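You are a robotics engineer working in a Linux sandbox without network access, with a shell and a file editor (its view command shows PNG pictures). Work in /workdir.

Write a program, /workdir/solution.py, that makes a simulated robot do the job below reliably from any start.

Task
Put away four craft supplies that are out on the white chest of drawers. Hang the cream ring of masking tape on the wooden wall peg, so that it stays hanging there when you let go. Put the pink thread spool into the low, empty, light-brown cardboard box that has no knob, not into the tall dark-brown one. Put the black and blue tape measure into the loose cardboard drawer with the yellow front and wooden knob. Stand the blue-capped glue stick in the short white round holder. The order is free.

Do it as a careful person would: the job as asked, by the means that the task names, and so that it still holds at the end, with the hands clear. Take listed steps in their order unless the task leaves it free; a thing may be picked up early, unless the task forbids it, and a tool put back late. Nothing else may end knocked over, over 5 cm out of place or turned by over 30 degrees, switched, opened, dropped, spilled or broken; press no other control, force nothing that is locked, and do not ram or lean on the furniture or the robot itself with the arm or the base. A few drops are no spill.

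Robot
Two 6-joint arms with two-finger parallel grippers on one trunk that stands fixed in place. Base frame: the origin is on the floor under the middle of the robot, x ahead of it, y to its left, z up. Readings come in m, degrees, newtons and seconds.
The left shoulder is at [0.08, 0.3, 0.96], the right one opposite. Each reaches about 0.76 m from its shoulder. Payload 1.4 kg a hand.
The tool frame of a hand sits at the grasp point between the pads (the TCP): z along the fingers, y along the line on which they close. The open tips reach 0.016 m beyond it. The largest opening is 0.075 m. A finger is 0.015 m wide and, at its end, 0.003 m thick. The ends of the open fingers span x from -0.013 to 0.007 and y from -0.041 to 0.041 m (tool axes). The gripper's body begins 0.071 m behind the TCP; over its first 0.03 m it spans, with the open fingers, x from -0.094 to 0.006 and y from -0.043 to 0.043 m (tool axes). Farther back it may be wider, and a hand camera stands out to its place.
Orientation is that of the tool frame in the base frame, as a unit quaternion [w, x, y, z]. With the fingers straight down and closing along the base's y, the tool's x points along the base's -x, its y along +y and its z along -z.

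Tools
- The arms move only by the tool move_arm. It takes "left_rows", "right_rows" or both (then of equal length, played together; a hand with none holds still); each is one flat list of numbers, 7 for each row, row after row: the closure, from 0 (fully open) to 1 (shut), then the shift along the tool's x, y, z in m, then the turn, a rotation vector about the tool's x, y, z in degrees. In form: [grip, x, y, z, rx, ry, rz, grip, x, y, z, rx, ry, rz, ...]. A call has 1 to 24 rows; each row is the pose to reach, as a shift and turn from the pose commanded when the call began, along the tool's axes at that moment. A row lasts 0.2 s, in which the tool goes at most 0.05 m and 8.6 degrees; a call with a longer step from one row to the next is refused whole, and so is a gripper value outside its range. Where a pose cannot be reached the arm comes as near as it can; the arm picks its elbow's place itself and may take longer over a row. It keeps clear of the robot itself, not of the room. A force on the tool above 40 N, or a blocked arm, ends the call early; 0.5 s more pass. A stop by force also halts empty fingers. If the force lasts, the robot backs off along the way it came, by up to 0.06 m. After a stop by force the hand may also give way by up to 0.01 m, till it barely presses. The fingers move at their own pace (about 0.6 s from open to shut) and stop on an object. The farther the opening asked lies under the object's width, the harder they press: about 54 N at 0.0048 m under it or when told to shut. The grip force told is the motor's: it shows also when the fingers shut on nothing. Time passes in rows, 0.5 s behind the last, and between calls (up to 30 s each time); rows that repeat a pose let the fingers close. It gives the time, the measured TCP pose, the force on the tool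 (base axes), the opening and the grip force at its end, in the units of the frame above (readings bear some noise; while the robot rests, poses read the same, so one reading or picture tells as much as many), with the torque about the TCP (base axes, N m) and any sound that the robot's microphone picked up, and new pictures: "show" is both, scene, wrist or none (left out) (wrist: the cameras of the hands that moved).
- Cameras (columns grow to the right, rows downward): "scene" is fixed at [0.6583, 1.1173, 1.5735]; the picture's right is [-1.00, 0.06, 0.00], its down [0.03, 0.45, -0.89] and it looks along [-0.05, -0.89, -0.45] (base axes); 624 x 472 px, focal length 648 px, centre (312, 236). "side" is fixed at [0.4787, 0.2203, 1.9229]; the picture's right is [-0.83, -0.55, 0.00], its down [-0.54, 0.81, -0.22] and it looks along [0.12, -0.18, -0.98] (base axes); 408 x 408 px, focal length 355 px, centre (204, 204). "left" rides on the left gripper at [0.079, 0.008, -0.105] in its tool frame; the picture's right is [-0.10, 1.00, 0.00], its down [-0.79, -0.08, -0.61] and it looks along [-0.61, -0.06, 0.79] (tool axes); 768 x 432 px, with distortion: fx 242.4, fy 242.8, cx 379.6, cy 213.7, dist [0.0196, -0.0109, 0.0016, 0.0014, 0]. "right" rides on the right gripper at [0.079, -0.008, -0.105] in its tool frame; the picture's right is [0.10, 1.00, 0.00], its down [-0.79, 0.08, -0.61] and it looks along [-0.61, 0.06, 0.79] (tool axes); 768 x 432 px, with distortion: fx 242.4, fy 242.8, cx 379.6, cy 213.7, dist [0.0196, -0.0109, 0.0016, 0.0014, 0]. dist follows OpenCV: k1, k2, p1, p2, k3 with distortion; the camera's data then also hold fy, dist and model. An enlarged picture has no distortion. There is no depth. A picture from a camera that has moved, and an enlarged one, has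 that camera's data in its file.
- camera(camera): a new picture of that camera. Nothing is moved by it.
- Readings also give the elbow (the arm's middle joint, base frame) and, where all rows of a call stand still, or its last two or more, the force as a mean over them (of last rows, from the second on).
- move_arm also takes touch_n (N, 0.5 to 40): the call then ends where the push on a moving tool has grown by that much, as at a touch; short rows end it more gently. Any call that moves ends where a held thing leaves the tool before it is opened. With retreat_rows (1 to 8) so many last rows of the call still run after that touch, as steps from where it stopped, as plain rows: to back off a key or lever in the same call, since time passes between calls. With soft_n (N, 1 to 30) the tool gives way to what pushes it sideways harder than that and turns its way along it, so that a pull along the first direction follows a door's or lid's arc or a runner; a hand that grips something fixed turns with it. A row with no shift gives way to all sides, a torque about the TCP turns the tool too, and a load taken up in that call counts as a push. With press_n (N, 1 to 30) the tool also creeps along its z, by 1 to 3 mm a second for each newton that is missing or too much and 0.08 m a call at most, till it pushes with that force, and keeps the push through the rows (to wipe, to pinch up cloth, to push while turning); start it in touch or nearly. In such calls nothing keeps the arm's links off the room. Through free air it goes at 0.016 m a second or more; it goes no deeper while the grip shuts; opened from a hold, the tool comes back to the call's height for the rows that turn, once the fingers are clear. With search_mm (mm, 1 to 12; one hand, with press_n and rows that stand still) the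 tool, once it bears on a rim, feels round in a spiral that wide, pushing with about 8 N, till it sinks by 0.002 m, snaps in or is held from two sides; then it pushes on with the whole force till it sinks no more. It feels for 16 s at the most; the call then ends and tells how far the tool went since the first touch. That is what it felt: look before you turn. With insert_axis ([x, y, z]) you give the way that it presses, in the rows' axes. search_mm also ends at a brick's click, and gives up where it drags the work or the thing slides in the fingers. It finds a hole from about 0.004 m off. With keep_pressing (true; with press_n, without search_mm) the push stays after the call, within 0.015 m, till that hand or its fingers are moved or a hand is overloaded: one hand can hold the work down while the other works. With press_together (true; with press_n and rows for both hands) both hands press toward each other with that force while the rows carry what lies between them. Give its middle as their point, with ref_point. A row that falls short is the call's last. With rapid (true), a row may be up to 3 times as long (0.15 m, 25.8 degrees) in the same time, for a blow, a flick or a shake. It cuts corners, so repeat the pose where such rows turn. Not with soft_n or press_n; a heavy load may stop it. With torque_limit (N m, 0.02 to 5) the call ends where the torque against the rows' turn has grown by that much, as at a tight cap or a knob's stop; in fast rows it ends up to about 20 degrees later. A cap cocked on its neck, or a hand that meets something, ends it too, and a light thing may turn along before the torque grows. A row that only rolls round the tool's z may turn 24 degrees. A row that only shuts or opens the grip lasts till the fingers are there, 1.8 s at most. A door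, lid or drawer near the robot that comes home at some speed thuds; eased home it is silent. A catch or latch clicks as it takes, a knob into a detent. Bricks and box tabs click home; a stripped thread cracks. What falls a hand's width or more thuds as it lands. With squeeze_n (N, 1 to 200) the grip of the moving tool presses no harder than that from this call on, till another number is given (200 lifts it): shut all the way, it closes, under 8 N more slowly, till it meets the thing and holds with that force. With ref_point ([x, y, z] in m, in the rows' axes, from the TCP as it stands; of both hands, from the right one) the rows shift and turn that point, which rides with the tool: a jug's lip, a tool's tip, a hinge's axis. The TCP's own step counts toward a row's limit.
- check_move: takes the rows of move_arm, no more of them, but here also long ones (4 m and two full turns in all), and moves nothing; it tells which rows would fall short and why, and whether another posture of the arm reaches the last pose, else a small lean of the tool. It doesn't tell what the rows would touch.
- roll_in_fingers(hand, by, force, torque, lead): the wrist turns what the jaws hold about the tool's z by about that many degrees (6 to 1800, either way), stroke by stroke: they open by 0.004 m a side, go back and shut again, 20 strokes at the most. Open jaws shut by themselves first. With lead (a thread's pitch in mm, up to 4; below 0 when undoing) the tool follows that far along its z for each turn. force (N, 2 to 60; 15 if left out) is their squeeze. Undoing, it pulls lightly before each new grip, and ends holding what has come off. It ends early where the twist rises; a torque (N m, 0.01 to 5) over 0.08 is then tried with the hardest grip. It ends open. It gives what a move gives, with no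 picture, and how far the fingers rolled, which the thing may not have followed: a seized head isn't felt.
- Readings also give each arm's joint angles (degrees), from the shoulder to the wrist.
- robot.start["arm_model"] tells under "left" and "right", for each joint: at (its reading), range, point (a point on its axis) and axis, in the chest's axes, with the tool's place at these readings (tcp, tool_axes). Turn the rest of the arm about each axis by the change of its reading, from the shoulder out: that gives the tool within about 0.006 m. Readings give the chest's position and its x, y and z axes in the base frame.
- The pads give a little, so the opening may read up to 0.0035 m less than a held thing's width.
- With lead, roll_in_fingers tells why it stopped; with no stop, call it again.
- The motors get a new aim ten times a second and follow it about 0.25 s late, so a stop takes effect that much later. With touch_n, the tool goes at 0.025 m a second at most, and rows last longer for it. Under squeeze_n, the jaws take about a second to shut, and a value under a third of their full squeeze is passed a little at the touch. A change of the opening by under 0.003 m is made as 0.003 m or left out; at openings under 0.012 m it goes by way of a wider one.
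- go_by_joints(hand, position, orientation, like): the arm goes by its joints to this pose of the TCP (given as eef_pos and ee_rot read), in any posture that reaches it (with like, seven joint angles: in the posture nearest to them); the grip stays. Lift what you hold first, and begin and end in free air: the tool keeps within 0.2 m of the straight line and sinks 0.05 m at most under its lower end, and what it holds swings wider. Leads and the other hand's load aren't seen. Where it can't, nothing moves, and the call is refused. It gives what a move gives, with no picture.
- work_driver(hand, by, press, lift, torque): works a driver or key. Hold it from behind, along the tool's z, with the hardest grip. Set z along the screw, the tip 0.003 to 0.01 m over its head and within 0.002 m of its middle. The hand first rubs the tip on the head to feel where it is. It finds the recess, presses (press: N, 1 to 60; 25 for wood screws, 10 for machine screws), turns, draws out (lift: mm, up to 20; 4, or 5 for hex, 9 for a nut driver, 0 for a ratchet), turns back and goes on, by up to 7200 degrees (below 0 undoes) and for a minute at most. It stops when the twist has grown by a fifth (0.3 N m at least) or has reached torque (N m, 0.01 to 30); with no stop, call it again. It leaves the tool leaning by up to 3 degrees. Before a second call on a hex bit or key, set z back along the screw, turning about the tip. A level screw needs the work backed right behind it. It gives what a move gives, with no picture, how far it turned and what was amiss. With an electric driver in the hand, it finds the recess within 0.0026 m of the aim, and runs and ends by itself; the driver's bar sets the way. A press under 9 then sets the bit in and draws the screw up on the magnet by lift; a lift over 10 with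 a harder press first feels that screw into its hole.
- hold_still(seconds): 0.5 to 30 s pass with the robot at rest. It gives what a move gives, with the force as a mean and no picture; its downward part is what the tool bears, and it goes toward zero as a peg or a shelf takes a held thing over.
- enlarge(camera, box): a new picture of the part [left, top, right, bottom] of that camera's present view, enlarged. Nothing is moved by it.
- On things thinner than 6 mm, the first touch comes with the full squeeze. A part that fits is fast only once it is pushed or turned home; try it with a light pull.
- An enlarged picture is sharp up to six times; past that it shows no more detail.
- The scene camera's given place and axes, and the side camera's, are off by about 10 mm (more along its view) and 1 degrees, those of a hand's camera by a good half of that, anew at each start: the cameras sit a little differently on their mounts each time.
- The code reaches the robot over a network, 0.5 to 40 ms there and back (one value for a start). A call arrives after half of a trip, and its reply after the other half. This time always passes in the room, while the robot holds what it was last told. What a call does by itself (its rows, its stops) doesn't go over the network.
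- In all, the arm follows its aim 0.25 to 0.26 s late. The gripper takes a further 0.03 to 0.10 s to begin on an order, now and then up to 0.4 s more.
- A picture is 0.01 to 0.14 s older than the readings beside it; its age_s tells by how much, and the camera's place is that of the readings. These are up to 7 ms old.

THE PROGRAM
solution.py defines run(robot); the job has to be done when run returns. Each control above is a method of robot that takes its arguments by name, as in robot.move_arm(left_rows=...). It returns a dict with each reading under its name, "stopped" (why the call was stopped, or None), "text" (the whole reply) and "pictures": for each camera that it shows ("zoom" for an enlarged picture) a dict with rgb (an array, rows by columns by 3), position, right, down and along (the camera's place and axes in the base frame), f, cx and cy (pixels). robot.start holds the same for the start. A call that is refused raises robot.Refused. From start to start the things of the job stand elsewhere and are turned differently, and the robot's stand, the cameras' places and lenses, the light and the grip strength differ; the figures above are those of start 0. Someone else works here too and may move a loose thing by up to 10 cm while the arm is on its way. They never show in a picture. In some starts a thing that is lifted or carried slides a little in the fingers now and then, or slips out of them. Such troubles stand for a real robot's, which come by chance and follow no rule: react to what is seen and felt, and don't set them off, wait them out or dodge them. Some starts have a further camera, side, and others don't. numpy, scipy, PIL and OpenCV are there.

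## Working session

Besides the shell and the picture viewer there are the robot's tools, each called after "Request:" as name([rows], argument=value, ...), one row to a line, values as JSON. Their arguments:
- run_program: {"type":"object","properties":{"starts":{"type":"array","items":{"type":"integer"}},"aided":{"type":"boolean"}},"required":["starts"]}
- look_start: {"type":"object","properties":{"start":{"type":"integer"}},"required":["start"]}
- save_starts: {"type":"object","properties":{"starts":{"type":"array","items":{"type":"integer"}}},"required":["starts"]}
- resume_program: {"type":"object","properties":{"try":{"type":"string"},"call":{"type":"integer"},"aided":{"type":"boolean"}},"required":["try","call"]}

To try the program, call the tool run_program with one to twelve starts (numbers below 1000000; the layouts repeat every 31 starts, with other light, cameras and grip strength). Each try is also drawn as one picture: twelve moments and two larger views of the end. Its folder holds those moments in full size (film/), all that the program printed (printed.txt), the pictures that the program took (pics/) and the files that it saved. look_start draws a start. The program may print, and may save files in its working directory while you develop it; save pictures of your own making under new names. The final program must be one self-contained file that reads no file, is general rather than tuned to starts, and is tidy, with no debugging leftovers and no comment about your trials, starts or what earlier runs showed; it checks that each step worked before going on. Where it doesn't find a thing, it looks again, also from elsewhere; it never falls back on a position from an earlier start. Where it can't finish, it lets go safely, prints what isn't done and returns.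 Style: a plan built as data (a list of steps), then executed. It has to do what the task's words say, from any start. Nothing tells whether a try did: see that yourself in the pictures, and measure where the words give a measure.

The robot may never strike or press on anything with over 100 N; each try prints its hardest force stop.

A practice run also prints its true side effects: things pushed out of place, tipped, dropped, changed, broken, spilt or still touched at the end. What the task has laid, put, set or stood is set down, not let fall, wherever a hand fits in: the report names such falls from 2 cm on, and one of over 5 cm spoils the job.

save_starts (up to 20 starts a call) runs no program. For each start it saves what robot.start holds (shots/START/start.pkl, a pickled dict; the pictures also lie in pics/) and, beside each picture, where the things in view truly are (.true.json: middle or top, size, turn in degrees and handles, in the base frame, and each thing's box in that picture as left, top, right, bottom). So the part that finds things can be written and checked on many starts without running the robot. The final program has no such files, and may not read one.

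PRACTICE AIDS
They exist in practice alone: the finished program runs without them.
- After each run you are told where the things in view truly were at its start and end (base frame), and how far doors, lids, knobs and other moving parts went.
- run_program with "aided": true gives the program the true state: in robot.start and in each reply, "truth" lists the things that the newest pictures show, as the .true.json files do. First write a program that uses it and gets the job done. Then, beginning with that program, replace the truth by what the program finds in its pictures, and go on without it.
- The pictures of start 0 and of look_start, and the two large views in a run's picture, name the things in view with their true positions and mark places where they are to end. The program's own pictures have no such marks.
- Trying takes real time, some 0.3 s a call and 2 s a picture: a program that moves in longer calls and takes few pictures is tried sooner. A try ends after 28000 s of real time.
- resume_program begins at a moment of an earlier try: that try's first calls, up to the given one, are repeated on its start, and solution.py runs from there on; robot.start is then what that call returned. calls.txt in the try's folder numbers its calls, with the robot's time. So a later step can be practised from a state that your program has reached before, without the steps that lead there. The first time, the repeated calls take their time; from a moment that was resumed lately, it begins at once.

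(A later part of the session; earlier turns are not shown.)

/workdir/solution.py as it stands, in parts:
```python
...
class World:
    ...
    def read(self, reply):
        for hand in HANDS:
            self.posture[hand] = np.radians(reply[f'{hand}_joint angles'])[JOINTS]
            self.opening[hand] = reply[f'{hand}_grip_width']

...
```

Request:
run_program(starts=[4711,9002,15016,23457,31000,48213,59077,77777,120431,250001,480019,731113], aided=true)

```text
start 4711: the program ran to its end; ended at 344 s after 169 calls; force stops 0; side effects: none; picture: runs/015_start4711/film.png
truly, at the start (base frame, m): masking tape middle [0.58, 0.11, 0.852], turned -90.0 degrees; wall peg top [0.792, 0.255, 1.121], turned -90.0 degrees; thread spool middle [0.52, -0.07, 0.86], turned -90.0 degrees; brown cardboard box middle [0.62, -0.17, 0.865], turned -90.0 degrees; tape measure middle [0.44, 0.129, 0.873], turned 0.0 degrees; unfitted cardboard drawer middle [0.442, 0.02, 0.867], turned -90.0 degrees; glue stick middle [0.42, -0.12, 0.888], turned -90.0 degrees; index card middle [0.45, -0.33, 0.84], turned -88.0 degrees; press platen middle [0.51, 0.46, 0.848], slid to 0.0 (shut 0.0, open 0.056); short cardboard holder middle [0.48, -0.21, 0.887], turned -90.0 degrees; press screw handle middle [0.51, 0.439, 0.998], turned to 0.0 degrees (shut 0.0, open 2520.0); sticky label middle [0.45, -0.46, 0.841], turned -90.0 degrees; label backing card middle [0.45, -0.46, 0.84], turned -90.0 degrees; pencil middle [0.22, 0.368, 0.764], turned -4.0 degrees; pencilled card middle [0.25, 0.455, 0.761], turned -4.0 degrees; rubber stamp middle [0.58, -0.32, 0.879], turned -90.0 degrees
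truly, at the end (base frame, m): masking tape middle [0.798, 0.256, 1.082], turned -85.0 degrees; wall peg top [0.792, 0.255, 1.121], turned -90.0 degrees; thread spool middle [0.636, -0.175, 0.864], turned -144.0 degrees; brown cardboard box middle [0.619, -0.17, 0.865], turned -90.0 degrees; tape measure middle [0.454, 0.019, 0.877], turned -1.0 degrees; unfitted cardboard drawer middle [0.442, 0.02, 0.867], turned -90.0 degrees; glue stick middle [0.483, -0.209, 0.892], turned -94.0 degrees; short cardboard holder top [0.48, -0.21, 0.843], turned -90.0 degrees; press screw handle middle [0.51, 0.439, 0.998], turned to 0.0 degrees (shut 0.0, open 2520.0); index card middle [0.45, -0.33, 0.84], turned -88.0 degrees; short cardboard holder middle [0.48, -0.21, 0.887], turned -90.0 degrees; pencil middle [0.22, 0.368, 0.764], turned -4.0 degrees; sticky label middle [0.45, -0.46, 0.841], turned -90.0 degrees; label backing card middle [0.45, -0.46, 0.84], turned -90.0 degrees; pencilled card middle [0.25, 0.455, 0.761], turned -4.0 degrees; press platen middle [0.51, 0.46, 0.848], slid to 0.0 (shut 0.0, open 0.056)
truly, parts that move: press platen slides from 0 (shut) to 56 (open) mm: 0 at the start, 0 to 0 on the way, 0 at the end; press screw handle turns from 0 (shut) to 2520 (open) degrees: 0 at the start, 0 to 0 on the way, 0 at the end; red cardboard drawer slides from 0 (shut) to 82 (open) mm: 0 at the start, 0 to 0 on the way, 0 at the end; brown cardboard drawer slides from 0 (shut) to 82 (open) mm: 0 at the start, 0 to 0 on the way, 0 at the end; top left craft chest drawer slides from 0 (shut) to 373 (open) mm: 0 at the start, 0 to 0 on the way, 0 at the end; second left craft chest drawer slides from 0 (shut) to 373 (open) mm: 0 at the start, 0 to 0 on the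 way, 0 at the end
Setback: the ring has left the fingers.
Done: put the tape measure into the drawer.
Done: stand the glue stick in the holder.
Done: put the thread spool into the box.
Done: hang the masking tape on the peg.

start 9002: the program ran to its end; ended at 341 s after 158 calls; force stops 0; side effects: none; picture: runs/015_start9002/film.png
truly, at the start (base frame, m): masking tape middle [0.58, 0.11, 0.852], turned -90.0 degrees; wall peg top [0.792, 0.255, 1.121], turned -90.0 degrees; thread spool middle [0.52, -0.07, 0.86], turned -90.0 degrees; brown cardboard box middle [0.62, -0.17, 0.865], turned -90.0 degrees; tape measure middle [0.44, 0.129, 0.873], turned 0.0 degrees; unfitted cardboard drawer middle [0.442, 0.02, 0.867], turned -90.0 degrees; glue stick middle [0.42, -0.12, 0.888], turned -90.0 degrees; short cardboard holder top [0.48, -0.21, 0.843], turned -90.0 degrees; index card middle [0.45, -0.33, 0.84], turned -88.0 degrees; short cardboard holder middle [0.48, -0.21, 0.887], turned -90.0 degrees; press platen middle [0.51, 0.46, 0.848], slid to 0.0 (shut 0.0, open 0.056); press screw handle middle [0.51, 0.439, 0.998], turned to 0.0 degrees (shut 0.0, open 2520.0); sticky label middle [0.45, -0.46, 0.841], turned -90.0 degrees; label backing card middle [0.45, -0.46, 0.84], turned -90.0 degrees; pencil middle [0.22, 0.368, 0.764], turned -4.0 degrees; pencilled card middle [0.25, 0.455, 0.761], turned -4.0 degrees
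truly, at the end (base frame, m): masking tape middle [0.799, 0.256, 1.081], turned -79.0 degrees; wall peg top [0.792, 0.255, 1.121], turned -90.0 degrees; thread spool middle [0.635, -0.181, 0.864], turned -119.0 degrees; brown cardboard box middle [0.622, -0.17, 0.865], turned -90.0 degrees; tape measure middle [0.457, 0.021, 0.877], turned -2.0 degrees; unfitted cardboard drawer middle [0.443, 0.021, 0.867], turned -91.0 degrees; glue stick middle [0.483, -0.206, 0.892], turned -91.0 degrees; short cardboard holder top [0.48, -0.21, 0.843], turned -90.0 degrees; press screw handle middle [0.51, 0.439, 0.998], turned to 0.0 degrees (shut 0.0, open 2520.0); index card middle [0.45, -0.33, 0.84], turned -88.0 degrees; short cardboard holder middle [0.48, -0.21, 0.887], turned -90.0 degrees; pencil middle [0.22, 0.368, 0.764], turned -4.0 degrees; sticky label middle [0.45, -0.46, 0.841], turned -90.0 degrees; label backing card middle [0.45, -0.46, 0.84], turned -90.0 degrees; pencilled card middle [0.25, 0.455, 0.761], turned -4.0 degrees; press platen middle [0.51, 0.46, 0.848], slid to 0.0 (shut 0.0, open 0.056)
truly, parts that move: press platen slides from 0 (shut) to 56 (open) mm: 0 at the start, 0 to 0 on the way, 0 at the end; press screw handle turns from 0 (shut) to 2520 (open) degrees: 0 at the start, 0 to 0 on the way, 0 at the end; red cardboard drawer slides from 0 (shut) to 82 (open) mm: 0 at the start, 0 to 0 on the way, 0 at the end; brown cardboard drawer slides from 0 (shut) to 82 (open) mm: 0 at the start, 0 to 0 on the way, 0 at the end; top left craft chest drawer slides from 0 (shut) to 373 (open) mm: 0 at the start, 0 to 0 on the way, 0 at the end; second left craft chest drawer slides from 0 (shut) to 373 (open) mm: 0 at the start, 0 to 0 on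 the way, 0 at the end
Setback: the spool is not where it was.
Setback: the spool is not where it was.
Done: put the tape measure into the drawer.
Done: stand the glue stick in the holder.
Done: put the thread spool into the box.
Done: hang the masking tape on the peg.

start 15016: the program ran to its end; ended at 320 s after 154 calls; force stops 0; side effects: none; picture: runs/015_start15016/film.png
truly, at the start (base frame, m): masking tape middle [0.58, 0.11, 0.852], turned -90.0 degrees; wall peg top [0.792, 0.255, 1.121], turned -90.0 degrees; thread spool middle [0.52, -0.07, 0.86], turned -90.0 degrees; brown cardboard box middle [0.62, -0.17, 0.865], turned -90.0 degrees; tape measure middle [0.44, 0.129, 0.873], turned 0.0 degrees; unfitted cardboard drawer middle [0.442, 0.02, 0.867], turned -90.0 degrees; glue stick middle [0.42, -0.12, 0.888], turned -90.0 degrees; short cardboard holder top [0.48, -0.21, 0.843], turned -90.0 degrees; index card middle [0.45, -0.33, 0.84], turned -88.0 degrees; short cardboard holder middle [0.48, -0.21, 0.887], turned -90.0 degrees; press platen middle [0.51, 0.46, 0.848], slid to 0.0 (shut 0.0, open 0.056); press screw handle middle [0.51, 0.439, 0.998], turned to 0.0 degrees (shut 0.0, open 2520.0); sticky label middle [0.45, -0.46, 0.841], turned -90.0 degrees; label backing card middle [0.45, -0.46, 0.84], turned -90.0 degrees; pencil middle [0.22, 0.368, 0.764], turned -4.0 degrees; pencilled card middle [0.25, 0.455, 0.761], turned -4.0 degrees
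truly, at the end (base frame, m): masking tape middle [0.796, 0.255, 1.082], turned -88.0 degrees; wall peg top [0.792, 0.255, 1.121], turned -90.0 degrees; thread spool middle [0.632, -0.171, 0.864], turned -115.0 degrees; brown cardboard box middle [0.62, -0.17, 0.865], turned -90.0 degrees; tape measure middle [0.452, 0.019, 0.877], turned -1.0 degrees; unfitted cardboard drawer middle [0.442, 0.02, 0.867], turned -90.0 degrees; glue stick middle [0.485, -0.207, 0.892], turned -91.0 degrees; short cardboard holder top [0.48, -0.21, 0.843], turned -90.0 degrees; press screw handle middle [0.51, 0.439, 0.998], turned to 0.0 degrees (shut 0.0, open 2520.0); index card middle [0.45, -0.33, 0.84], turned -88.0 degrees; short cardboard holder middle [0.48, -0.21, 0.887], turned -90.0 degrees; pencil middle [0.22, 0.368, 0.764], turned -4.0 degrees; sticky label middle [0.45, -0.46, 0.841], turned -90.0 degrees; label backing card middle [0.45, -0.46, 0.84], turned -90.0 degrees; pencilled card middle [0.25, 0.455, 0.761], turned -4.0 degrees; press platen middle [0.51, 0.46, 0.848], slid to 0.0 (shut 0.0, open 0.056)
truly, parts that move: press platen slides from 0 (shut) to 56 (open) mm: 0 at the start, 0 to 0 on the way, 0 at the end; press screw handle turns from 0 (shut) to 2520 (open) degrees: 0 at the start, 0 to 0 on the way, 0 at the end; red cardboard drawer slides from 0 (shut) to 82 (open) mm: 0 at the start, 0 to 0 on the way, 0 at the end; brown cardboard drawer slides from 0 (shut) to 82 (open) mm: 0 at the start, 0 to 0 on the way, 0 at the end; top left craft chest drawer slides from 0 (shut) to 373 (open) mm: 0 at the start, 0 to 0 on the way, 0 at the end
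Setback: the spool is not where it was.
Done: put the tape measure into the drawer.
Done: stand the glue stick in the holder.
Done: put the thread spool into the box.
Done: hang the masking tape on the peg.

start 23457: the program ran to its end; ended at 350 s after 171 calls; force stops 0; side effects: none; picture: runs/015_start23457/film.png
truly, at the start (base frame, m): masking tape middle [0.53, 0.16, 0.852], turned -90.0 degrees; wall peg top [0.742, 0.305, 1.121], turned -90.0 degrees; thread spool middle [0.47, -0.02, 0.86], turned -90.0 degrees; brown cardboard box middle [0.57, -0.12, 0.865], turned -90.0 degrees; tape measure middle [0.39, 0.179, 0.873], turned 0.0 degrees; unfitted cardboard drawer middle [0.392, 0.07, 0.867], turned -90.0 degrees; glue stick middle [0.37, -0.07, 0.888], turned -90.0 degrees; short cardboard holder top [0.43, -0.16, 0.843], turned -90.0 degrees; index card middle [0.4, -0.28, 0.84], turned -88.0 degrees; sticky label middle [0.4, -0.41, 0.841], turned -90.0 degrees; label backing card middle [0.4, -0.41, 0.84], turned -90.0 degrees; rubber stamp middle [0.53, -0.27, 0.879], turned -90.0 degrees; short cardboard holder middle [0.43, -0.16, 0.887], turned -90.0 degrees; ink pad middle [0.58, -0.39, 0.848], turned -90.0 degrees; press platen middle [0.46, 0.51, 0.848], slid to 0.0 (shut 0.0, open 0.056); press screw handle middle [0.46, 0.489, 0.998], turned to 0.0 degrees (shut 0.0, open 2520.0)
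truly, at the end (base frame, m): masking tape middle [0.745, 0.306, 1.082], turned -32.0 degrees; wall peg top [0.742, 0.305, 1.121], turned -90.0 degrees; thread spool middle [0.581, -0.123, 0.864], turned -104.0 degrees; brown cardboard box middle [0.57, -0.12, 0.865], turned -90.0 degrees; tape measure middle [0.402, 0.069, 0.877], turned -1.0 degrees; unfitted cardboard drawer middle [0.392, 0.07, 0.867], turned -90.0 degrees; glue stick middle [0.438, -0.157, 0.892], turned -97.0 degrees; short cardboard holder top [0.43, -0.16, 0.843], turned -90.0 degrees; index card middle [0.4, -0.28, 0.84], turned -88.0 degrees; press screw handle middle [0.46, 0.489, 0.998], turned to 0.0 degrees (shut 0.0, open 2520.0); short cardboard holder middle [0.43, -0.16, 0.887], turned -90.0 degrees; sticky label middle [0.4, -0.41, 0.841], turned -90.0 degrees; label backing card middle [0.4, -0.41, 0.84], turned -90.0 degrees; rubber stamp middle [0.53, -0.27, 0.879], turned -90.0 degrees; cardboard offcut middle [0.399, -0.518, 0.846], turned -88.0 degrees; press platen middle [0.46, 0.51, 0.848], slid to 0.0 (shut 0.0, open 0.056)
truly, parts that move: press platen slides from 0 (shut) to 56 (open) mm: 0 at the start, 0 to 0 on the way, 0 at the end; press screw handle turns from 0 (shut) to 2520 (open) degrees: 0 at the start, 0 to 0 on the way, 0 at the end; top right craft chest drawer slides from 0 (shut) to 373 (open) mm: 0 at the start, 0 to 0 on the way, 0 at the end; top left craft chest drawer slides from 0 (shut) to 373 (open) mm: 0 at the start, 0 to 0 on the way, 0 at the end; second left craft chest drawer slides from 0 (shut) to 373 (open) mm: 0 at the start, 0 to 0 on the way, 0 at the end
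Setback: the glue is not where it was.
Setback: the ring is not where it was.
Done: put the tape measure into the drawer.
Done: stand the glue stick in the holder.
Done: put the thread spool into the box.
Done: hang the masking tape on the peg.

start 31000: the program ran to its end; ended at 305 s after 149 calls; force stops 0; side effects: none; picture: runs/015_start31000/film.png
truly, at the start (base frame, m): masking tape middle [0.63, 0.16, 0.852], turned -90.0 degrees; wall peg top [0.842, 0.305, 1.121], turned -90.0 degrees; thread spool middle [0.57, -0.02, 0.86], turned -90.0 degrees; brown cardboard box middle [0.67, -0.12, 0.865], turned -90.0 degrees; tape measure middle [0.49, 0.179, 0.873], turned 0.0 degrees; unfitted cardboard drawer middle [0.492, 0.07, 0.867], turned -90.0 degrees; glue stick middle [0.47, -0.07, 0.888], turned -90.0 degrees; short cardboard holder top [0.53, -0.16, 0.843], turned -90.0 degrees; index card middle [0.5, -0.28, 0.84], turned -88.0 degrees; sticky label middle [0.5, -0.41, 0.841], turned -90.0 degrees; label backing card middle [0.5, -0.41, 0.84], turned -90.0 degrees; short cardboard holder middle [0.53, -0.16, 0.887], turned -90.0 degrees; pencil middle [0.27, 0.418, 0.764], turned -4.0 degrees; rubber stamp middle [0.63, -0.27, 0.879], turned -90.0 degrees; cardboard offcut middle [0.499, -0.518, 0.846], turned -88.0 degrees; pencilled card middle [0.3, 0.505, 0.761], turned -4.0 degrees
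truly, at the end (base frame, m): masking tape middle [0.835, 0.305, 1.083], turned -85.0 degrees; wall peg top [0.842, 0.305, 1.121], turned -90.0 degrees; thread spool middle [0.679, -0.116, 0.864], turned -95.0 degrees; brown cardboard box middle [0.669, -0.12, 0.865], turned -90.0 degrees; tape measure middle [0.504, 0.07, 0.877], turned 0.0 degrees; unfitted cardboard drawer middle [0.492, 0.07, 0.867], turned -90.0 degrees; glue stick middle [0.534, -0.158, 0.892], turned -52.0 degrees; short cardboard holder top [0.53, -0.16, 0.843], turned -90.0 degrees; index card middle [0.5, -0.28, 0.84], turned -88.0 degrees; pencil middle [0.27, 0.418, 0.764], turned -4.0 degrees; sticky label middle [0.5, -0.41, 0.841], turned -90.0 degrees; label backing card middle [0.5, -0.41, 0.84], turned -90.0 degrees; short cardboard holder middle [0.53, -0.16, 0.887], turned -90.0 degrees; press screw handle middle [0.56, 0.489, 0.998], turned to 0.0 degrees (shut 0.0, open 2520.0); pencilled card middle [0.3, 0.505, 0.761], turned -4.0 degrees; cardboard offcut middle [0.499, -0.518, 0.846], turned -88.0 degrees
truly, parts that move: press screw handle turns from 0 (shut) to 2520 (open) degrees: 0 at the start, 0 to 0 on the way, 0 at the end; red cardboard drawer slides from 0 (shut) to 82 (open) mm: 0 at the start, 0 to 0 on the way, 0 at the end; press platen slides from 0 (shut) to 56 (open) mm: 0 at the start, 0 to 0 on the way, 0 at the end; top left craft chest drawer slides from 0 (shut) to 373 (open) mm: 0 at the start, 0 to 0 on the way, 0 at the end; second left craft chest drawer slides from 0 (shut) to 373 (open) mm: 0 at the start, 0 to 0 on the way, 0 at the end
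Done: put the tape measure into the drawer.
Done: stand the glue stick in the holder.
Done: put the thread spool into the box.
Done: hang the masking tape on the peg.

start 48213: the program ran to its end; ended at 303 s after 147 calls; force stops 0; side effects: none; picture: runs/015_start48213/film.png
truly, at the start (base frame, m): masking tape middle [0.53, 0.16, 0.852], turned -90.0 degrees; wall peg top [0.742, 0.305, 1.121], turned -90.0 degrees; thread spool middle [0.47, -0.02, 0.86], turned -90.0 degrees; brown cardboard box middle [0.57, -0.12, 0.865], turned -90.0 degrees; tape measure middle [0.39, 0.179, 0.873], turned 0.0 degrees; unfitted cardboard drawer middle [0.392, 0.07, 0.867], turned -90.0 degrees; glue stick middle [0.37, -0.07, 0.888], turned -90.0 degrees; short cardboard holder top [0.43, -0.16, 0.843], turned -90.0 degrees; index card middle [0.4, -0.28, 0.84], turned -88.0 degrees; sticky label middle [0.4, -0.41, 0.841], turned -90.0 degrees; label backing card middle [0.4, -0.41, 0.84], turned -90.0 degrees; rubber stamp middle [0.53, -0.27, 0.879], turned -90.0 degrees; short cardboard holder middle [0.43, -0.16, 0.887], turned -90.0 degrees; ink pad middle [0.58, -0.39, 0.848], turned -90.0 degrees; press platen middle [0.46, 0.51, 0.848], slid to 0.0 (shut 0.0, open 0.056); press screw handle middle [0.46, 0.489, 0.998], turned to 0.0 degrees (shut 0.0, open 2520.0)
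truly, at the end (base frame, m): masking tape middle [0.75, 0.306, 1.081], turned -84.0 degrees; wall peg top [0.742, 0.305, 1.121], turned -90.0 degrees; thread spool middle [0.585, -0.127, 0.864], turned -114.0 degrees; brown cardboard box middle [0.569, -0.121, 0.865], turned -90.0 degrees; tape measure middle [0.404, 0.068, 0.877], turned 1.0 degrees; unfitted cardboard drawer middle [0.392, 0.07, 0.867], turned -90.0 degrees; glue stick middle [0.433, -0.155, 0.892], turned -86.0 degrees; short cardboard holder top [0.43, -0.16, 0.843], turned -90.0 degrees; index card middle [0.4, -0.28, 0.84], turned -88.0 degrees; press screw handle middle [0.46, 0.489, 0.998], turned to 0.0 degrees (shut 0.0, open 2520.0); short cardboard holder middle [0.43, -0.16, 0.887], turned -90.0 degrees; sticky label middle [0.4, -0.41, 0.841], turned -90.0 degrees; label backing card middle [0.4, -0.41, 0.84], turned -90.0 degrees; rubber stamp middle [0.53, -0.27, 0.879], turned -90.0 degrees; cardboard offcut middle [0.399, -0.518, 0.846], turned -88.0 degrees; pencil middle [0.17, 0.418, 0.764], turned -4.0 degrees
truly, parts that move: press platen slides from 0 (shut) to 56 (open) mm: 0 at the start, 0 to 0 on the way, 0 at the end; press screw handle turns from 0 (shut) to 2520 (open) degrees: 0 at the start, 0 to 0 on the way, 0 at the end; top right craft chest drawer slides from 0 (shut) to 373 (open) mm: 0 at the start, 0 to 0 on the way, 0 at the end; top left craft chest drawer slides from 0 (shut) to 373 (open) mm: 0 at the start, 0 to 0 on the way, 0 at the end; second left craft chest drawer slides from 0 (shut) to 373 (open) mm: 0 at the start, 0 to 0 on the way, 0 at the end
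Done: put the tape measure into the drawer.
Done: stand the glue stick in the holder.
Done: put the thread spool into the box.
Done: hang the masking tape on the peg.

start 59077: the program ran to its end; ended at 308 s after 150 calls; force stops 0; side effects: none; picture: runs/015_start59077/film.png
truly, at the start (base frame, m): masking tape middle [0.575, 0.083, 0.852], turned 14.0 degrees; wall peg top [0.792, 0.255, 1.121], turned -90.0 degrees; thread spool middle [0.555, -0.09, 0.86], turned -172.0 degrees; brown cardboard box middle [0.64, -0.215, 0.865], turned -100.0 degrees; tape measure middle [0.423, 0.104, 0.873], turned 2.0 degrees; unfitted cardboard drawer middle [0.446, 0.011, 0.867], turned -179.0 degrees; glue stick middle [0.5, -0.088, 0.888], turned 61.0 degrees; short cardboard holder top [0.48, -0.21, 0.843], turned -90.0 degrees; index card middle [0.45, -0.33, 0.84], turned -88.0 degrees; short cardboard holder middle [0.48, -0.21, 0.887], turned -90.0 degrees; press platen middle [0.51, 0.46, 0.848], slid to 0.0 (shut 0.0, open 0.056); press screw handle middle [0.51, 0.439, 0.998], turned to 0.0 degrees (shut 0.0, open 2520.0); sticky label middle [0.45, -0.46, 0.841], turned -90.0 degrees; label backing card middle [0.45, -0.46, 0.84], turned -90.0 degrees; pencil middle [0.22, 0.368, 0.764], turned -4.0 degrees; pencilled card middle [0.25, 0.455, 0.761], turned -4.0 degrees
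truly, at the end (base frame, m): masking tape middle [0.796, 0.254, 1.081], turned 87.0 degrees; wall peg top [0.792, 0.255, 1.121], turned -90.0 degrees; thread spool middle [0.648, -0.227, 0.864], turned 139.0 degrees; brown cardboard box middle [0.64, -0.215, 0.865], turned -100.0 degrees; tape measure middle [0.448, -0.001, 0.877], turned -84.0 degrees; unfitted cardboard drawer middle [0.446, 0.011, 0.867], turned -179.0 degrees; glue stick middle [0.48, -0.206, 0.892], turned 58.0 degrees; short cardboard holder top [0.48, -0.21, 0.843], turned -90.0 degrees; press screw handle middle [0.51, 0.439, 0.998], turned to 0.0 degrees (shut 0.0, open 2520.0); index card middle [0.45, -0.33, 0.84], turned -88.0 degrees; short cardboard holder middle [0.48, -0.21, 0.887], turned -90.0 degrees; pencil middle [0.22, 0.368, 0.764], turned -4.0 degrees; sticky label middle [0.45, -0.46, 0.841], turned -90.0 degrees; label backing card middle [0.45, -0.46, 0.84], turned -90.0 degrees; pencilled card middle [0.25, 0.455, 0.761], turned -4.0 degrees; press platen middle [0.51, 0.46, 0.848], slid to 0.0 (shut 0.0, open 0.056)
truly, parts that move: press platen slides from 0 (shut) to 56 (open) mm: 0 at the start, 0 to 0 on the way, 0 at the end; press screw handle turns from 0 (shut) to 2520 (open) degrees: 0 at the start, 0 to 0 on the way, 0 at the end; red cardboard drawer slides from 0 (shut) to 82 (open) mm: 0 at the start, 0 to 0 on the way, 0 at the end; brown cardboard drawer slides from 0 (shut) to 82 (open) mm: 0 at the start, 0 to 0 on the way, 0 at the end; top left craft chest drawer slides from 0 (shut) to 373 (open) mm: 0 at the start, 0 to 0 on the way, 0 at the end; second left craft chest drawer slides from 0 (shut) to 373 (open) mm: 0 at the start, 0 to 0 on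 the way, 0 at the end
Done: put the tape measure into the drawer.
Done: stand the glue stick in the holder.
Done: put the thread spool into the box.
Done: hang the masking tape on the peg.

start 77777: the program ran to its end; ended at 333 s after 160 calls; force stops 0; side effects: none; picture: runs/015_start77777/film.png
truly, at the start (base frame, m): masking tape middle [0.58, 0.11, 0.852], turned -90.0 degrees; wall peg top [0.792, 0.255, 1.121], turned -90.0 degrees; thread spool middle [0.52, -0.07, 0.86], turned -90.0 degrees; brown cardboard box middle [0.62, -0.17, 0.865], turned -90.0 degrees; tape measure middle [0.44, 0.129, 0.873], turned 0.0 degrees; unfitted cardboard drawer middle [0.442, 0.02, 0.867], turned -90.0 degrees; glue stick middle [0.42, -0.12, 0.888], turned -90.0 degrees; short cardboard holder top [0.48, -0.21, 0.843], turned -90.0 degrees; index card middle [0.45, -0.33, 0.84], turned -88.0 degrees; short cardboard holder middle [0.48, -0.21, 0.887], turned -90.0 degrees; press platen middle [0.51, 0.46, 0.848], slid to 0.0 (shut 0.0, open 0.056); press screw handle middle [0.51, 0.439, 0.998], turned to 0.0 degrees (shut 0.0, open 2520.0); sticky label middle [0.45, -0.46, 0.841], turned -90.0 degrees; label backing card middle [0.45, -0.46, 0.84], turned -90.0 degrees; pencil middle [0.22, 0.368, 0.764], turned -4.0 degrees; pencilled card middle [0.25, 0.455, 0.761], turned -4.0 degrees
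truly, at the end (base frame, m): masking tape middle [0.794, 0.254, 1.081], turned -86.0 degrees; wall peg top [0.792, 0.255, 1.121], turned -90.0 degrees; thread spool middle [0.638, -0.18, 0.864], turned -145.0 degrees; brown cardboard box middle [0.62, -0.17, 0.865], turned -90.0 degrees; tape measure middle [0.453, 0.02, 0.877], turned 0.0 degrees; unfitted cardboard drawer middle [0.442, 0.02, 0.867], turned -90.0 degrees; glue stick middle [0.484, -0.205, 0.892], turned -92.0 degrees; short cardboard holder top [0.48, -0.21, 0.843], turned -90.0 degrees; press screw handle middle [0.51, 0.439, 0.998], turned to 0.0 degrees (shut 0.0, open 2520.0); index card middle [0.45, -0.33, 0.84], turned -88.0 degrees; short cardboard holder middle [0.48, -0.21, 0.887], turned -90.0 degrees; sticky label middle [0.45, -0.46, 0.841], turned -90.0 degrees; label backing card middle [0.45, -0.46, 0.84], turned -90.0 degrees; pencilled card middle [0.25, 0.455, 0.761], turned -4.0 degrees; rubber stamp middle [0.58, -0.32, 0.879], turned -90.0 degrees; press platen middle [0.51, 0.46, 0.848], slid to 0.0 (shut 0.0, open 0.056)
truly, parts that move: press platen slides from 0 (shut) to 56 (open) mm: 0 at the start, 0 to 0 on the way, 0 at the end; press screw handle turns from 0 (shut) to 2520 (open) degrees: 0 at the start, 0 to 0 on the way, 0 at the end; brown cardboard drawer slides from 0 (shut) to 82 (open) mm: 0 at the start, 0 to 0 on the way, 0 at the end; top left craft chest drawer slides from 0 (shut) to 373 (open) mm: 0 at the start, 0 to 0 on the way, 0 at the end
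Setback: the ring is not where it was.
Done: put the tape measure into the drawer.
Done: stand the glue stick in the holder.
Done: put the thread spool into the box.
Done: hang the masking tape on the peg.

start 120431: the program ran to its end; ended at 338 s after 162 calls; force stops 0; side effects: none; picture: runs/015_start120431/film.png
truly, at the start (base frame, m): masking tape middle [0.58, 0.11, 0.852], turned -90.0 degrees; wall peg top [0.792, 0.255, 1.121], turned -90.0 degrees; thread spool middle [0.52, -0.07, 0.86], turned -90.0 degrees; brown cardboard box middle [0.62, -0.17, 0.865], turned -90.0 degrees; tape measure middle [0.44, 0.129, 0.873], turned 0.0 degrees; unfitted cardboard drawer middle [0.442, 0.02, 0.867], turned -90.0 degrees; glue stick middle [0.42, -0.12, 0.888], turned -90.0 degrees; short cardboard holder top [0.48, -0.21, 0.843], turned -90.0 degrees; index card middle [0.45, -0.33, 0.84], turned -88.0 degrees; short cardboard holder middle [0.48, -0.21, 0.887], turned -90.0 degrees; press platen middle [0.51, 0.46, 0.848], slid to 0.0 (shut 0.0, open 0.056); press screw handle middle [0.51, 0.439, 0.998], turned to 0.0 degrees (shut 0.0, open 2520.0); sticky label middle [0.45, -0.46, 0.841], turned -90.0 degrees; label backing card middle [0.45, -0.46, 0.84], turned -90.0 degrees; pencil middle [0.22, 0.368, 0.764], turned -4.0 degrees; pencilled card middle [0.25, 0.455, 0.761], turned -4.0 degrees
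truly, at the end (base frame, m): masking tape middle [0.796, 0.255, 1.081], turned -85.0 degrees; wall peg top [0.792, 0.255, 1.121], turned -90.0 degrees; thread spool middle [0.632, -0.177, 0.864], turned -129.0 degrees; brown cardboard box middle [0.62, -0.17, 0.865], turned -90.0 degrees; tape measure middle [0.453, 0.018, 0.877], turned -1.0 degrees; unfitted cardboard drawer middle [0.442, 0.02, 0.867], turned -90.0 degrees; glue stick middle [0.48, -0.211, 0.892], turned -76.0 degrees; short cardboard holder top [0.48, -0.21, 0.843], turned -90.0 degrees; press screw handle middle [0.51, 0.439, 0.998], turned to 0.0 degrees (shut 0.0, open 2520.0); index card middle [0.45, -0.33, 0.84], turned -88.0 degrees; short cardboard holder middle [0.48, -0.21, 0.887], turned -90.0 degrees; pencil middle [0.22, 0.368, 0.764], turned -4.0 degrees; sticky label middle [0.45, -0.46, 0.841], turned -90.0 degrees; label backing card middle [0.45, -0.46, 0.84], turned -90.0 degrees; pencilled card middle [0.25, 0.455, 0.761], turned -4.0 degrees; press platen middle [0.51, 0.46, 0.848], slid to 0.0 (shut 0.0, open 0.056)
truly, parts that move: press platen slides from 0 (shut) to 56 (open) mm: 0 at the start, 0 to 0 on the way, 0 at the end; press screw handle turns from 0 (shut) to 2520 (open) degrees: 0 at the start, 0 to 0 on the way, 0 at the end; red cardboard drawer slides from 0 (shut) to 82 (open) mm: 0 at the start, 0 to 0 on the way, 0 at the end; brown cardboard drawer slides from 0 (shut) to 82 (open) mm: 0 at the start, 0 to 0 on the way, 0 at the end; top left craft chest drawer slides from 0 (shut) to 373 (open) mm: 0 at the start, 0 to 0 on the way, 0 at the end; second left craft chest drawer slides from 0 (shut) to 373 (open) mm: 0 at the start, 0 to 0 on the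 way, 0 at the end
Setback: the drawer is not where it was.
Done: put the tape measure into the drawer.
Done: stand the glue stick in the holder.
Done: put the thread spool into the box.
Done: hang the masking tape on the peg.

start 250001: the program ran to its end; ended at 335 s after 156 calls; force stops 0; side effects: none; picture: runs/015_start250001/film.png
truly, at the start (base frame, m): masking tape middle [0.58, 0.11, 0.852], turned -90.0 degrees; wall peg top [0.792, 0.255, 1.121], turned -90.0 degrees; thread spool middle [0.52, -0.07, 0.86], turned -90.0 degrees; brown cardboard box middle [0.62, -0.17, 0.865], turned -90.0 degrees; tape measure middle [0.44, 0.129, 0.873], turned 0.0 degrees; unfitted cardboard drawer middle [0.442, 0.02, 0.867], turned -90.0 degrees; glue stick middle [0.42, -0.12, 0.888], turned -90.0 degrees; short cardboard holder top [0.48, -0.21, 0.843], turned -90.0 degrees; index card middle [0.45, -0.33, 0.84], turned -88.0 degrees; press platen middle [0.51, 0.46, 0.848], slid to 0.0 (shut 0.0, open 0.056); short cardboard holder middle [0.48, -0.21, 0.887], turned -90.0 degrees; press screw handle middle [0.51, 0.439, 0.998], turned to 0.0 degrees (shut 0.0, open 2520.0); sticky label middle [0.45, -0.46, 0.841], turned -90.0 degrees; label backing card middle [0.45, -0.46, 0.84], turned -90.0 degrees; pencil middle [0.22, 0.368, 0.764], turned -4.0 degrees; pencilled card middle [0.25, 0.455, 0.761], turned -4.0 degrees
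truly, at the end (base frame, m): masking tape middle [0.797, 0.256, 1.081], turned -85.0 degrees; wall peg top [0.792, 0.255, 1.121], turned -90.0 degrees; thread spool middle [0.631, -0.178, 0.864], turned -134.0 degrees; brown cardboard box middle [0.62, -0.17, 0.865], turned -90.0 degrees; tape measure middle [0.456, 0.018, 0.877], turned -4.0 degrees; unfitted cardboard drawer middle [0.442, 0.02, 0.867], turned -90.0 degrees; glue stick middle [0.483, -0.208, 0.892], turned -103.0 degrees; short cardboard holder top [0.48, -0.21, 0.843], turned -90.0 degrees; press screw handle middle [0.51, 0.439, 0.998], turned to 0.0 degrees (shut 0.0, open 2520.0); index card middle [0.45, -0.33, 0.84], turned -88.0 degrees; short cardboard holder middle [0.48, -0.21, 0.887], turned -90.0 degrees; pencil middle [0.22, 0.368, 0.764], turned -4.0 degrees; sticky label middle [0.45, -0.46, 0.841], turned -90.0 degrees; label backing card middle [0.45, -0.46, 0.84], turned -90.0 degrees; pencilled card middle [0.25, 0.455, 0.761], turned -4.0 degrees; press platen middle [0.51, 0.46, 0.848], slid to 0.0 (shut 0.0, open 0.056)
truly, parts that move: press platen slides from 0 (shut) to 56 (open) mm: 0 at the start, 0 to 0 on the way, 0 at the end; press screw handle turns from 0 (shut) to 2520 (open) degrees: 0 at the start, 0 to 0 on the way, 0 at the end; red cardboard drawer slides from 0 (shut) to 82 (open) mm: 0 at the start, 0 to 0 on the way, 0 at the end; brown cardboard drawer slides from 0 (shut) to 82 (open) mm: 0 at the start, 0 to 0 on the way, 0 at the end; top left craft chest drawer slides from 0 (shut) to 373 (open) mm: 0 at the start, 0 to 0 on the way, 0 at the end; second left craft chest drawer slides from 0 (shut) to 373 (open) mm: 0 at the start, 0 to 0 on the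 way, 0 at the end
Setback: the measure has left the fingers.
Done: put the tape measure into the drawer.
Done: stand the glue stick in the holder.
Done: put the thread spool into the box.
Done: hang the masking tape on the peg.

start 480019: the program ran to its end; ended at 299 s after 147 calls; force stops 0; side effects: none; picture: runs/015_start480019/film.png
truly, at the start (base frame, m): masking tape middle [0.58, 0.11, 0.852], turned -90.0 degrees; wall peg top [0.792, 0.255, 1.121], turned -90.0 degrees; thread spool middle [0.52, -0.07, 0.86], turned -90.0 degrees; brown cardboard box middle [0.62, -0.17, 0.865], turned -90.0 degrees; tape measure middle [0.44, 0.129, 0.873], turned 0.0 degrees; unfitted cardboard drawer middle [0.442, 0.02, 0.867], turned -90.0 degrees; glue stick middle [0.42, -0.12, 0.888], turned -90.0 degrees; short cardboard holder top [0.48, -0.21, 0.843], turned -90.0 degrees; index card middle [0.45, -0.33, 0.84], turned -88.0 degrees; press platen middle [0.51, 0.46, 0.848], slid to 0.0 (shut 0.0, open 0.056); short cardboard holder middle [0.48, -0.21, 0.887], turned -90.0 degrees; press screw handle middle [0.51, 0.439, 0.998], turned to 0.0 degrees (shut 0.0, open 2520.0); sticky label middle [0.45, -0.46, 0.841], turned -90.0 degrees; label backing card middle [0.45, -0.46, 0.84], turned -90.0 degrees; pencil middle [0.22, 0.368, 0.764], turned -4.0 degrees; pencilled card middle [0.25, 0.455, 0.761], turned -4.0 degrees
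truly, at the end (base frame, m): masking tape middle [0.798, 0.256, 1.082], turned -83.0 degrees; wall peg top [0.792, 0.255, 1.121], turned -90.0 degrees; thread spool middle [0.637, -0.174, 0.864], turned -135.0 degrees; brown cardboard box middle [0.62, -0.17, 0.865], turned -90.0 degrees; tape measure middle [0.454, 0.02, 0.877], turned 0.0 degrees; unfitted cardboard drawer middle [0.442, 0.02, 0.867], turned -90.0 degrees; glue stick middle [0.482, -0.204, 0.892], turned -93.0 degrees; short cardboard holder top [0.48, -0.21, 0.843], turned -90.0 degrees; press screw handle middle [0.51, 0.439, 0.998], turned to 0.0 degrees (shut 0.0, open 2520.0); index card middle [0.45, -0.33, 0.84], turned -88.0 degrees; short cardboard holder middle [0.48, -0.21, 0.887], turned -90.0 degrees; pencil middle [0.22, 0.368, 0.764], turned -4.0 degrees; sticky label middle [0.45, -0.46, 0.841], turned -90.0 degrees; label backing card middle [0.45, -0.46, 0.84], turned -90.0 degrees; pencilled card middle [0.25, 0.455, 0.761], turned -4.0 degrees; press platen middle [0.51, 0.46, 0.848], slid to 0.0 (shut 0.0, open 0.056)
truly, parts that move: press platen slides from 0 (shut) to 56 (open) mm: 0 at the start, 0 to 0 on the way, 0 at the end; press screw handle turns from 0 (shut) to 2520 (open) degrees: 0 at the start, 0 to 0 on the way, 0 at the end; red cardboard drawer slides from 0 (shut) to 82 (open) mm: 0 at the start, 0 to 0 on the way, 0 at the end; brown cardboard drawer slides from 0 (shut) to 82 (open) mm: 0 at the start, 0 to 0 on the way, 0 at the end; top left craft chest drawer slides from 0 (shut) to 373 (open) mm: 0 at the start, 0 to 0 on the way, 0 at the end; second left craft chest drawer slides from 0 (shut) to 373 (open) mm: 0 at the start, 0 to 0 on the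 way, 0 at the end
Done: put the tape measure into the drawer.
Done: stand the glue stick in the holder.
Done: put the thread spool into the box.
Done: hang the masking tape on the peg.

start 731113: the program ran to its end; ended at 327 s after 148 calls; force stops 0; side effects: none; picture: runs/015_start731113/film.png
truly, at the start (base frame, m): masking tape middle [0.58, 0.11, 0.852], turned -90.0 degrees; wall peg top [0.792, 0.255, 1.121], turned -90.0 degrees; thread spool middle [0.52, -0.07, 0.86], turned -90.0 degrees; brown cardboard box middle [0.62, -0.17, 0.865], turned -90.0 degrees; tape measure middle [0.44, 0.129, 0.873], turned 0.0 degrees; unfitted cardboard drawer middle [0.442, 0.02, 0.867], turned -90.0 degrees; glue stick middle [0.42, -0.12, 0.888], turned -90.0 degrees; short cardboard holder top [0.48, -0.21, 0.843], turned -90.0 degrees; index card middle [0.45, -0.33, 0.84], turned -88.0 degrees; short cardboard holder middle [0.48, -0.21, 0.887], turned -90.0 degrees; press platen middle [0.51, 0.46, 0.848], slid to 0.0 (shut 0.0, open 0.056); press screw handle middle [0.51, 0.439, 0.998], turned to 0.0 degrees (shut 0.0, open 2520.0); sticky label middle [0.45, -0.46, 0.841], turned -90.0 degrees; label backing card middle [0.45, -0.46, 0.84], turned -90.0 degrees; pencil middle [0.22, 0.368, 0.764], turned -4.0 degrees; pencilled card middle [0.25, 0.455, 0.761], turned -4.0 degrees
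truly, at the end (base frame, m): masking tape middle [0.798, 0.256, 1.081], turned -80.0 degrees; wall peg top [0.792, 0.255, 1.121], turned -90.0 degrees; thread spool middle [0.634, -0.177, 0.864], turned -133.0 degrees; brown cardboard box middle [0.62, -0.17, 0.865], turned -90.0 degrees; tape measure middle [0.452, 0.017, 0.877], turned 0.0 degrees; unfitted cardboard drawer middle [0.442, 0.02, 0.867], turned -90.0 degrees; glue stick middle [0.485, -0.207, 0.892], turned -91.0 degrees; short cardboard holder top [0.48, -0.21, 0.843], turned -90.0 degrees; press screw handle middle [0.51, 0.439, 0.998], turned to 0.0 degrees (shut 0.0, open 2520.0); index card middle [0.45, -0.33, 0.84], turned -88.0 degrees; short cardboard holder middle [0.48, -0.21, 0.887], turned -90.0 degrees; pencil middle [0.22, 0.368, 0.764], turned -4.0 degrees; sticky label middle [0.45, -0.46, 0.841], turned -90.0 degrees; label backing card middle [0.45, -0.46, 0.84], turned -90.0 degrees; pencilled card middle [0.25, 0.455, 0.761], turned -4.0 degrees; press platen middle [0.51, 0.46, 0.848], slid to 0.0 (shut 0.0, open 0.056)
truly, parts that move: press platen slides from 0 (shut) to 56 (open) mm: 0 at the start, 0 to 0 on the way, 0 at the end; press screw handle turns from 0 (shut) to 2520 (open) degrees: 0 at the start, 0 to 0 on the way, 0 at the end; red cardboard drawer slides from 0 (shut) to 82 (open) mm: 0 at the start, 0 to 0 on the way, 0 at the end; brown cardboard drawer slides from 0 (shut) to 82 (open) mm: 0 at the start, 0 to 0 on the way, 0 at the end; top left craft chest drawer slides from 0 (shut) to 373 (open) mm: 0 at the start, 0 to 0 on the way, 0 at the end; second left craft chest drawer slides from 0 (shut) to 373 (open) mm: 0 at the start, 0 to 0 on the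 way, 0 at the end
Done: put the tape measure into the drawer.
Done: stand the glue stick in the holder.
Done: put the thread spool into the box.
Done: hang the masking tape on the peg.
```

```bash
cd /workdir && cat build.sh && ./build.sh && grep -n "development hooks\|pickle\|truth\|open(" solution.py; wc -l solution.py; python -c "import ast;ast.parse(open('solution.py').read())"; ls; ls runs 2>/dev/null | tail -5
```

```text
#!/bin/sh
cd /workdir; cat src/[a-z]_*.py > solution.py
[ "$1" = dev ] && cat dev/hooks.py >> solution.py
python -c "compile(open('solution.py').read(),'s','exec')"; wc -l solution.py
1712 solution.py
1712 solution.py
build.sh
dev
pics
runs
shots
solution.py
src
src_v1
start0
view
015_start48213
015_start59077
015_start731113
015_start77777
015_start9002
```

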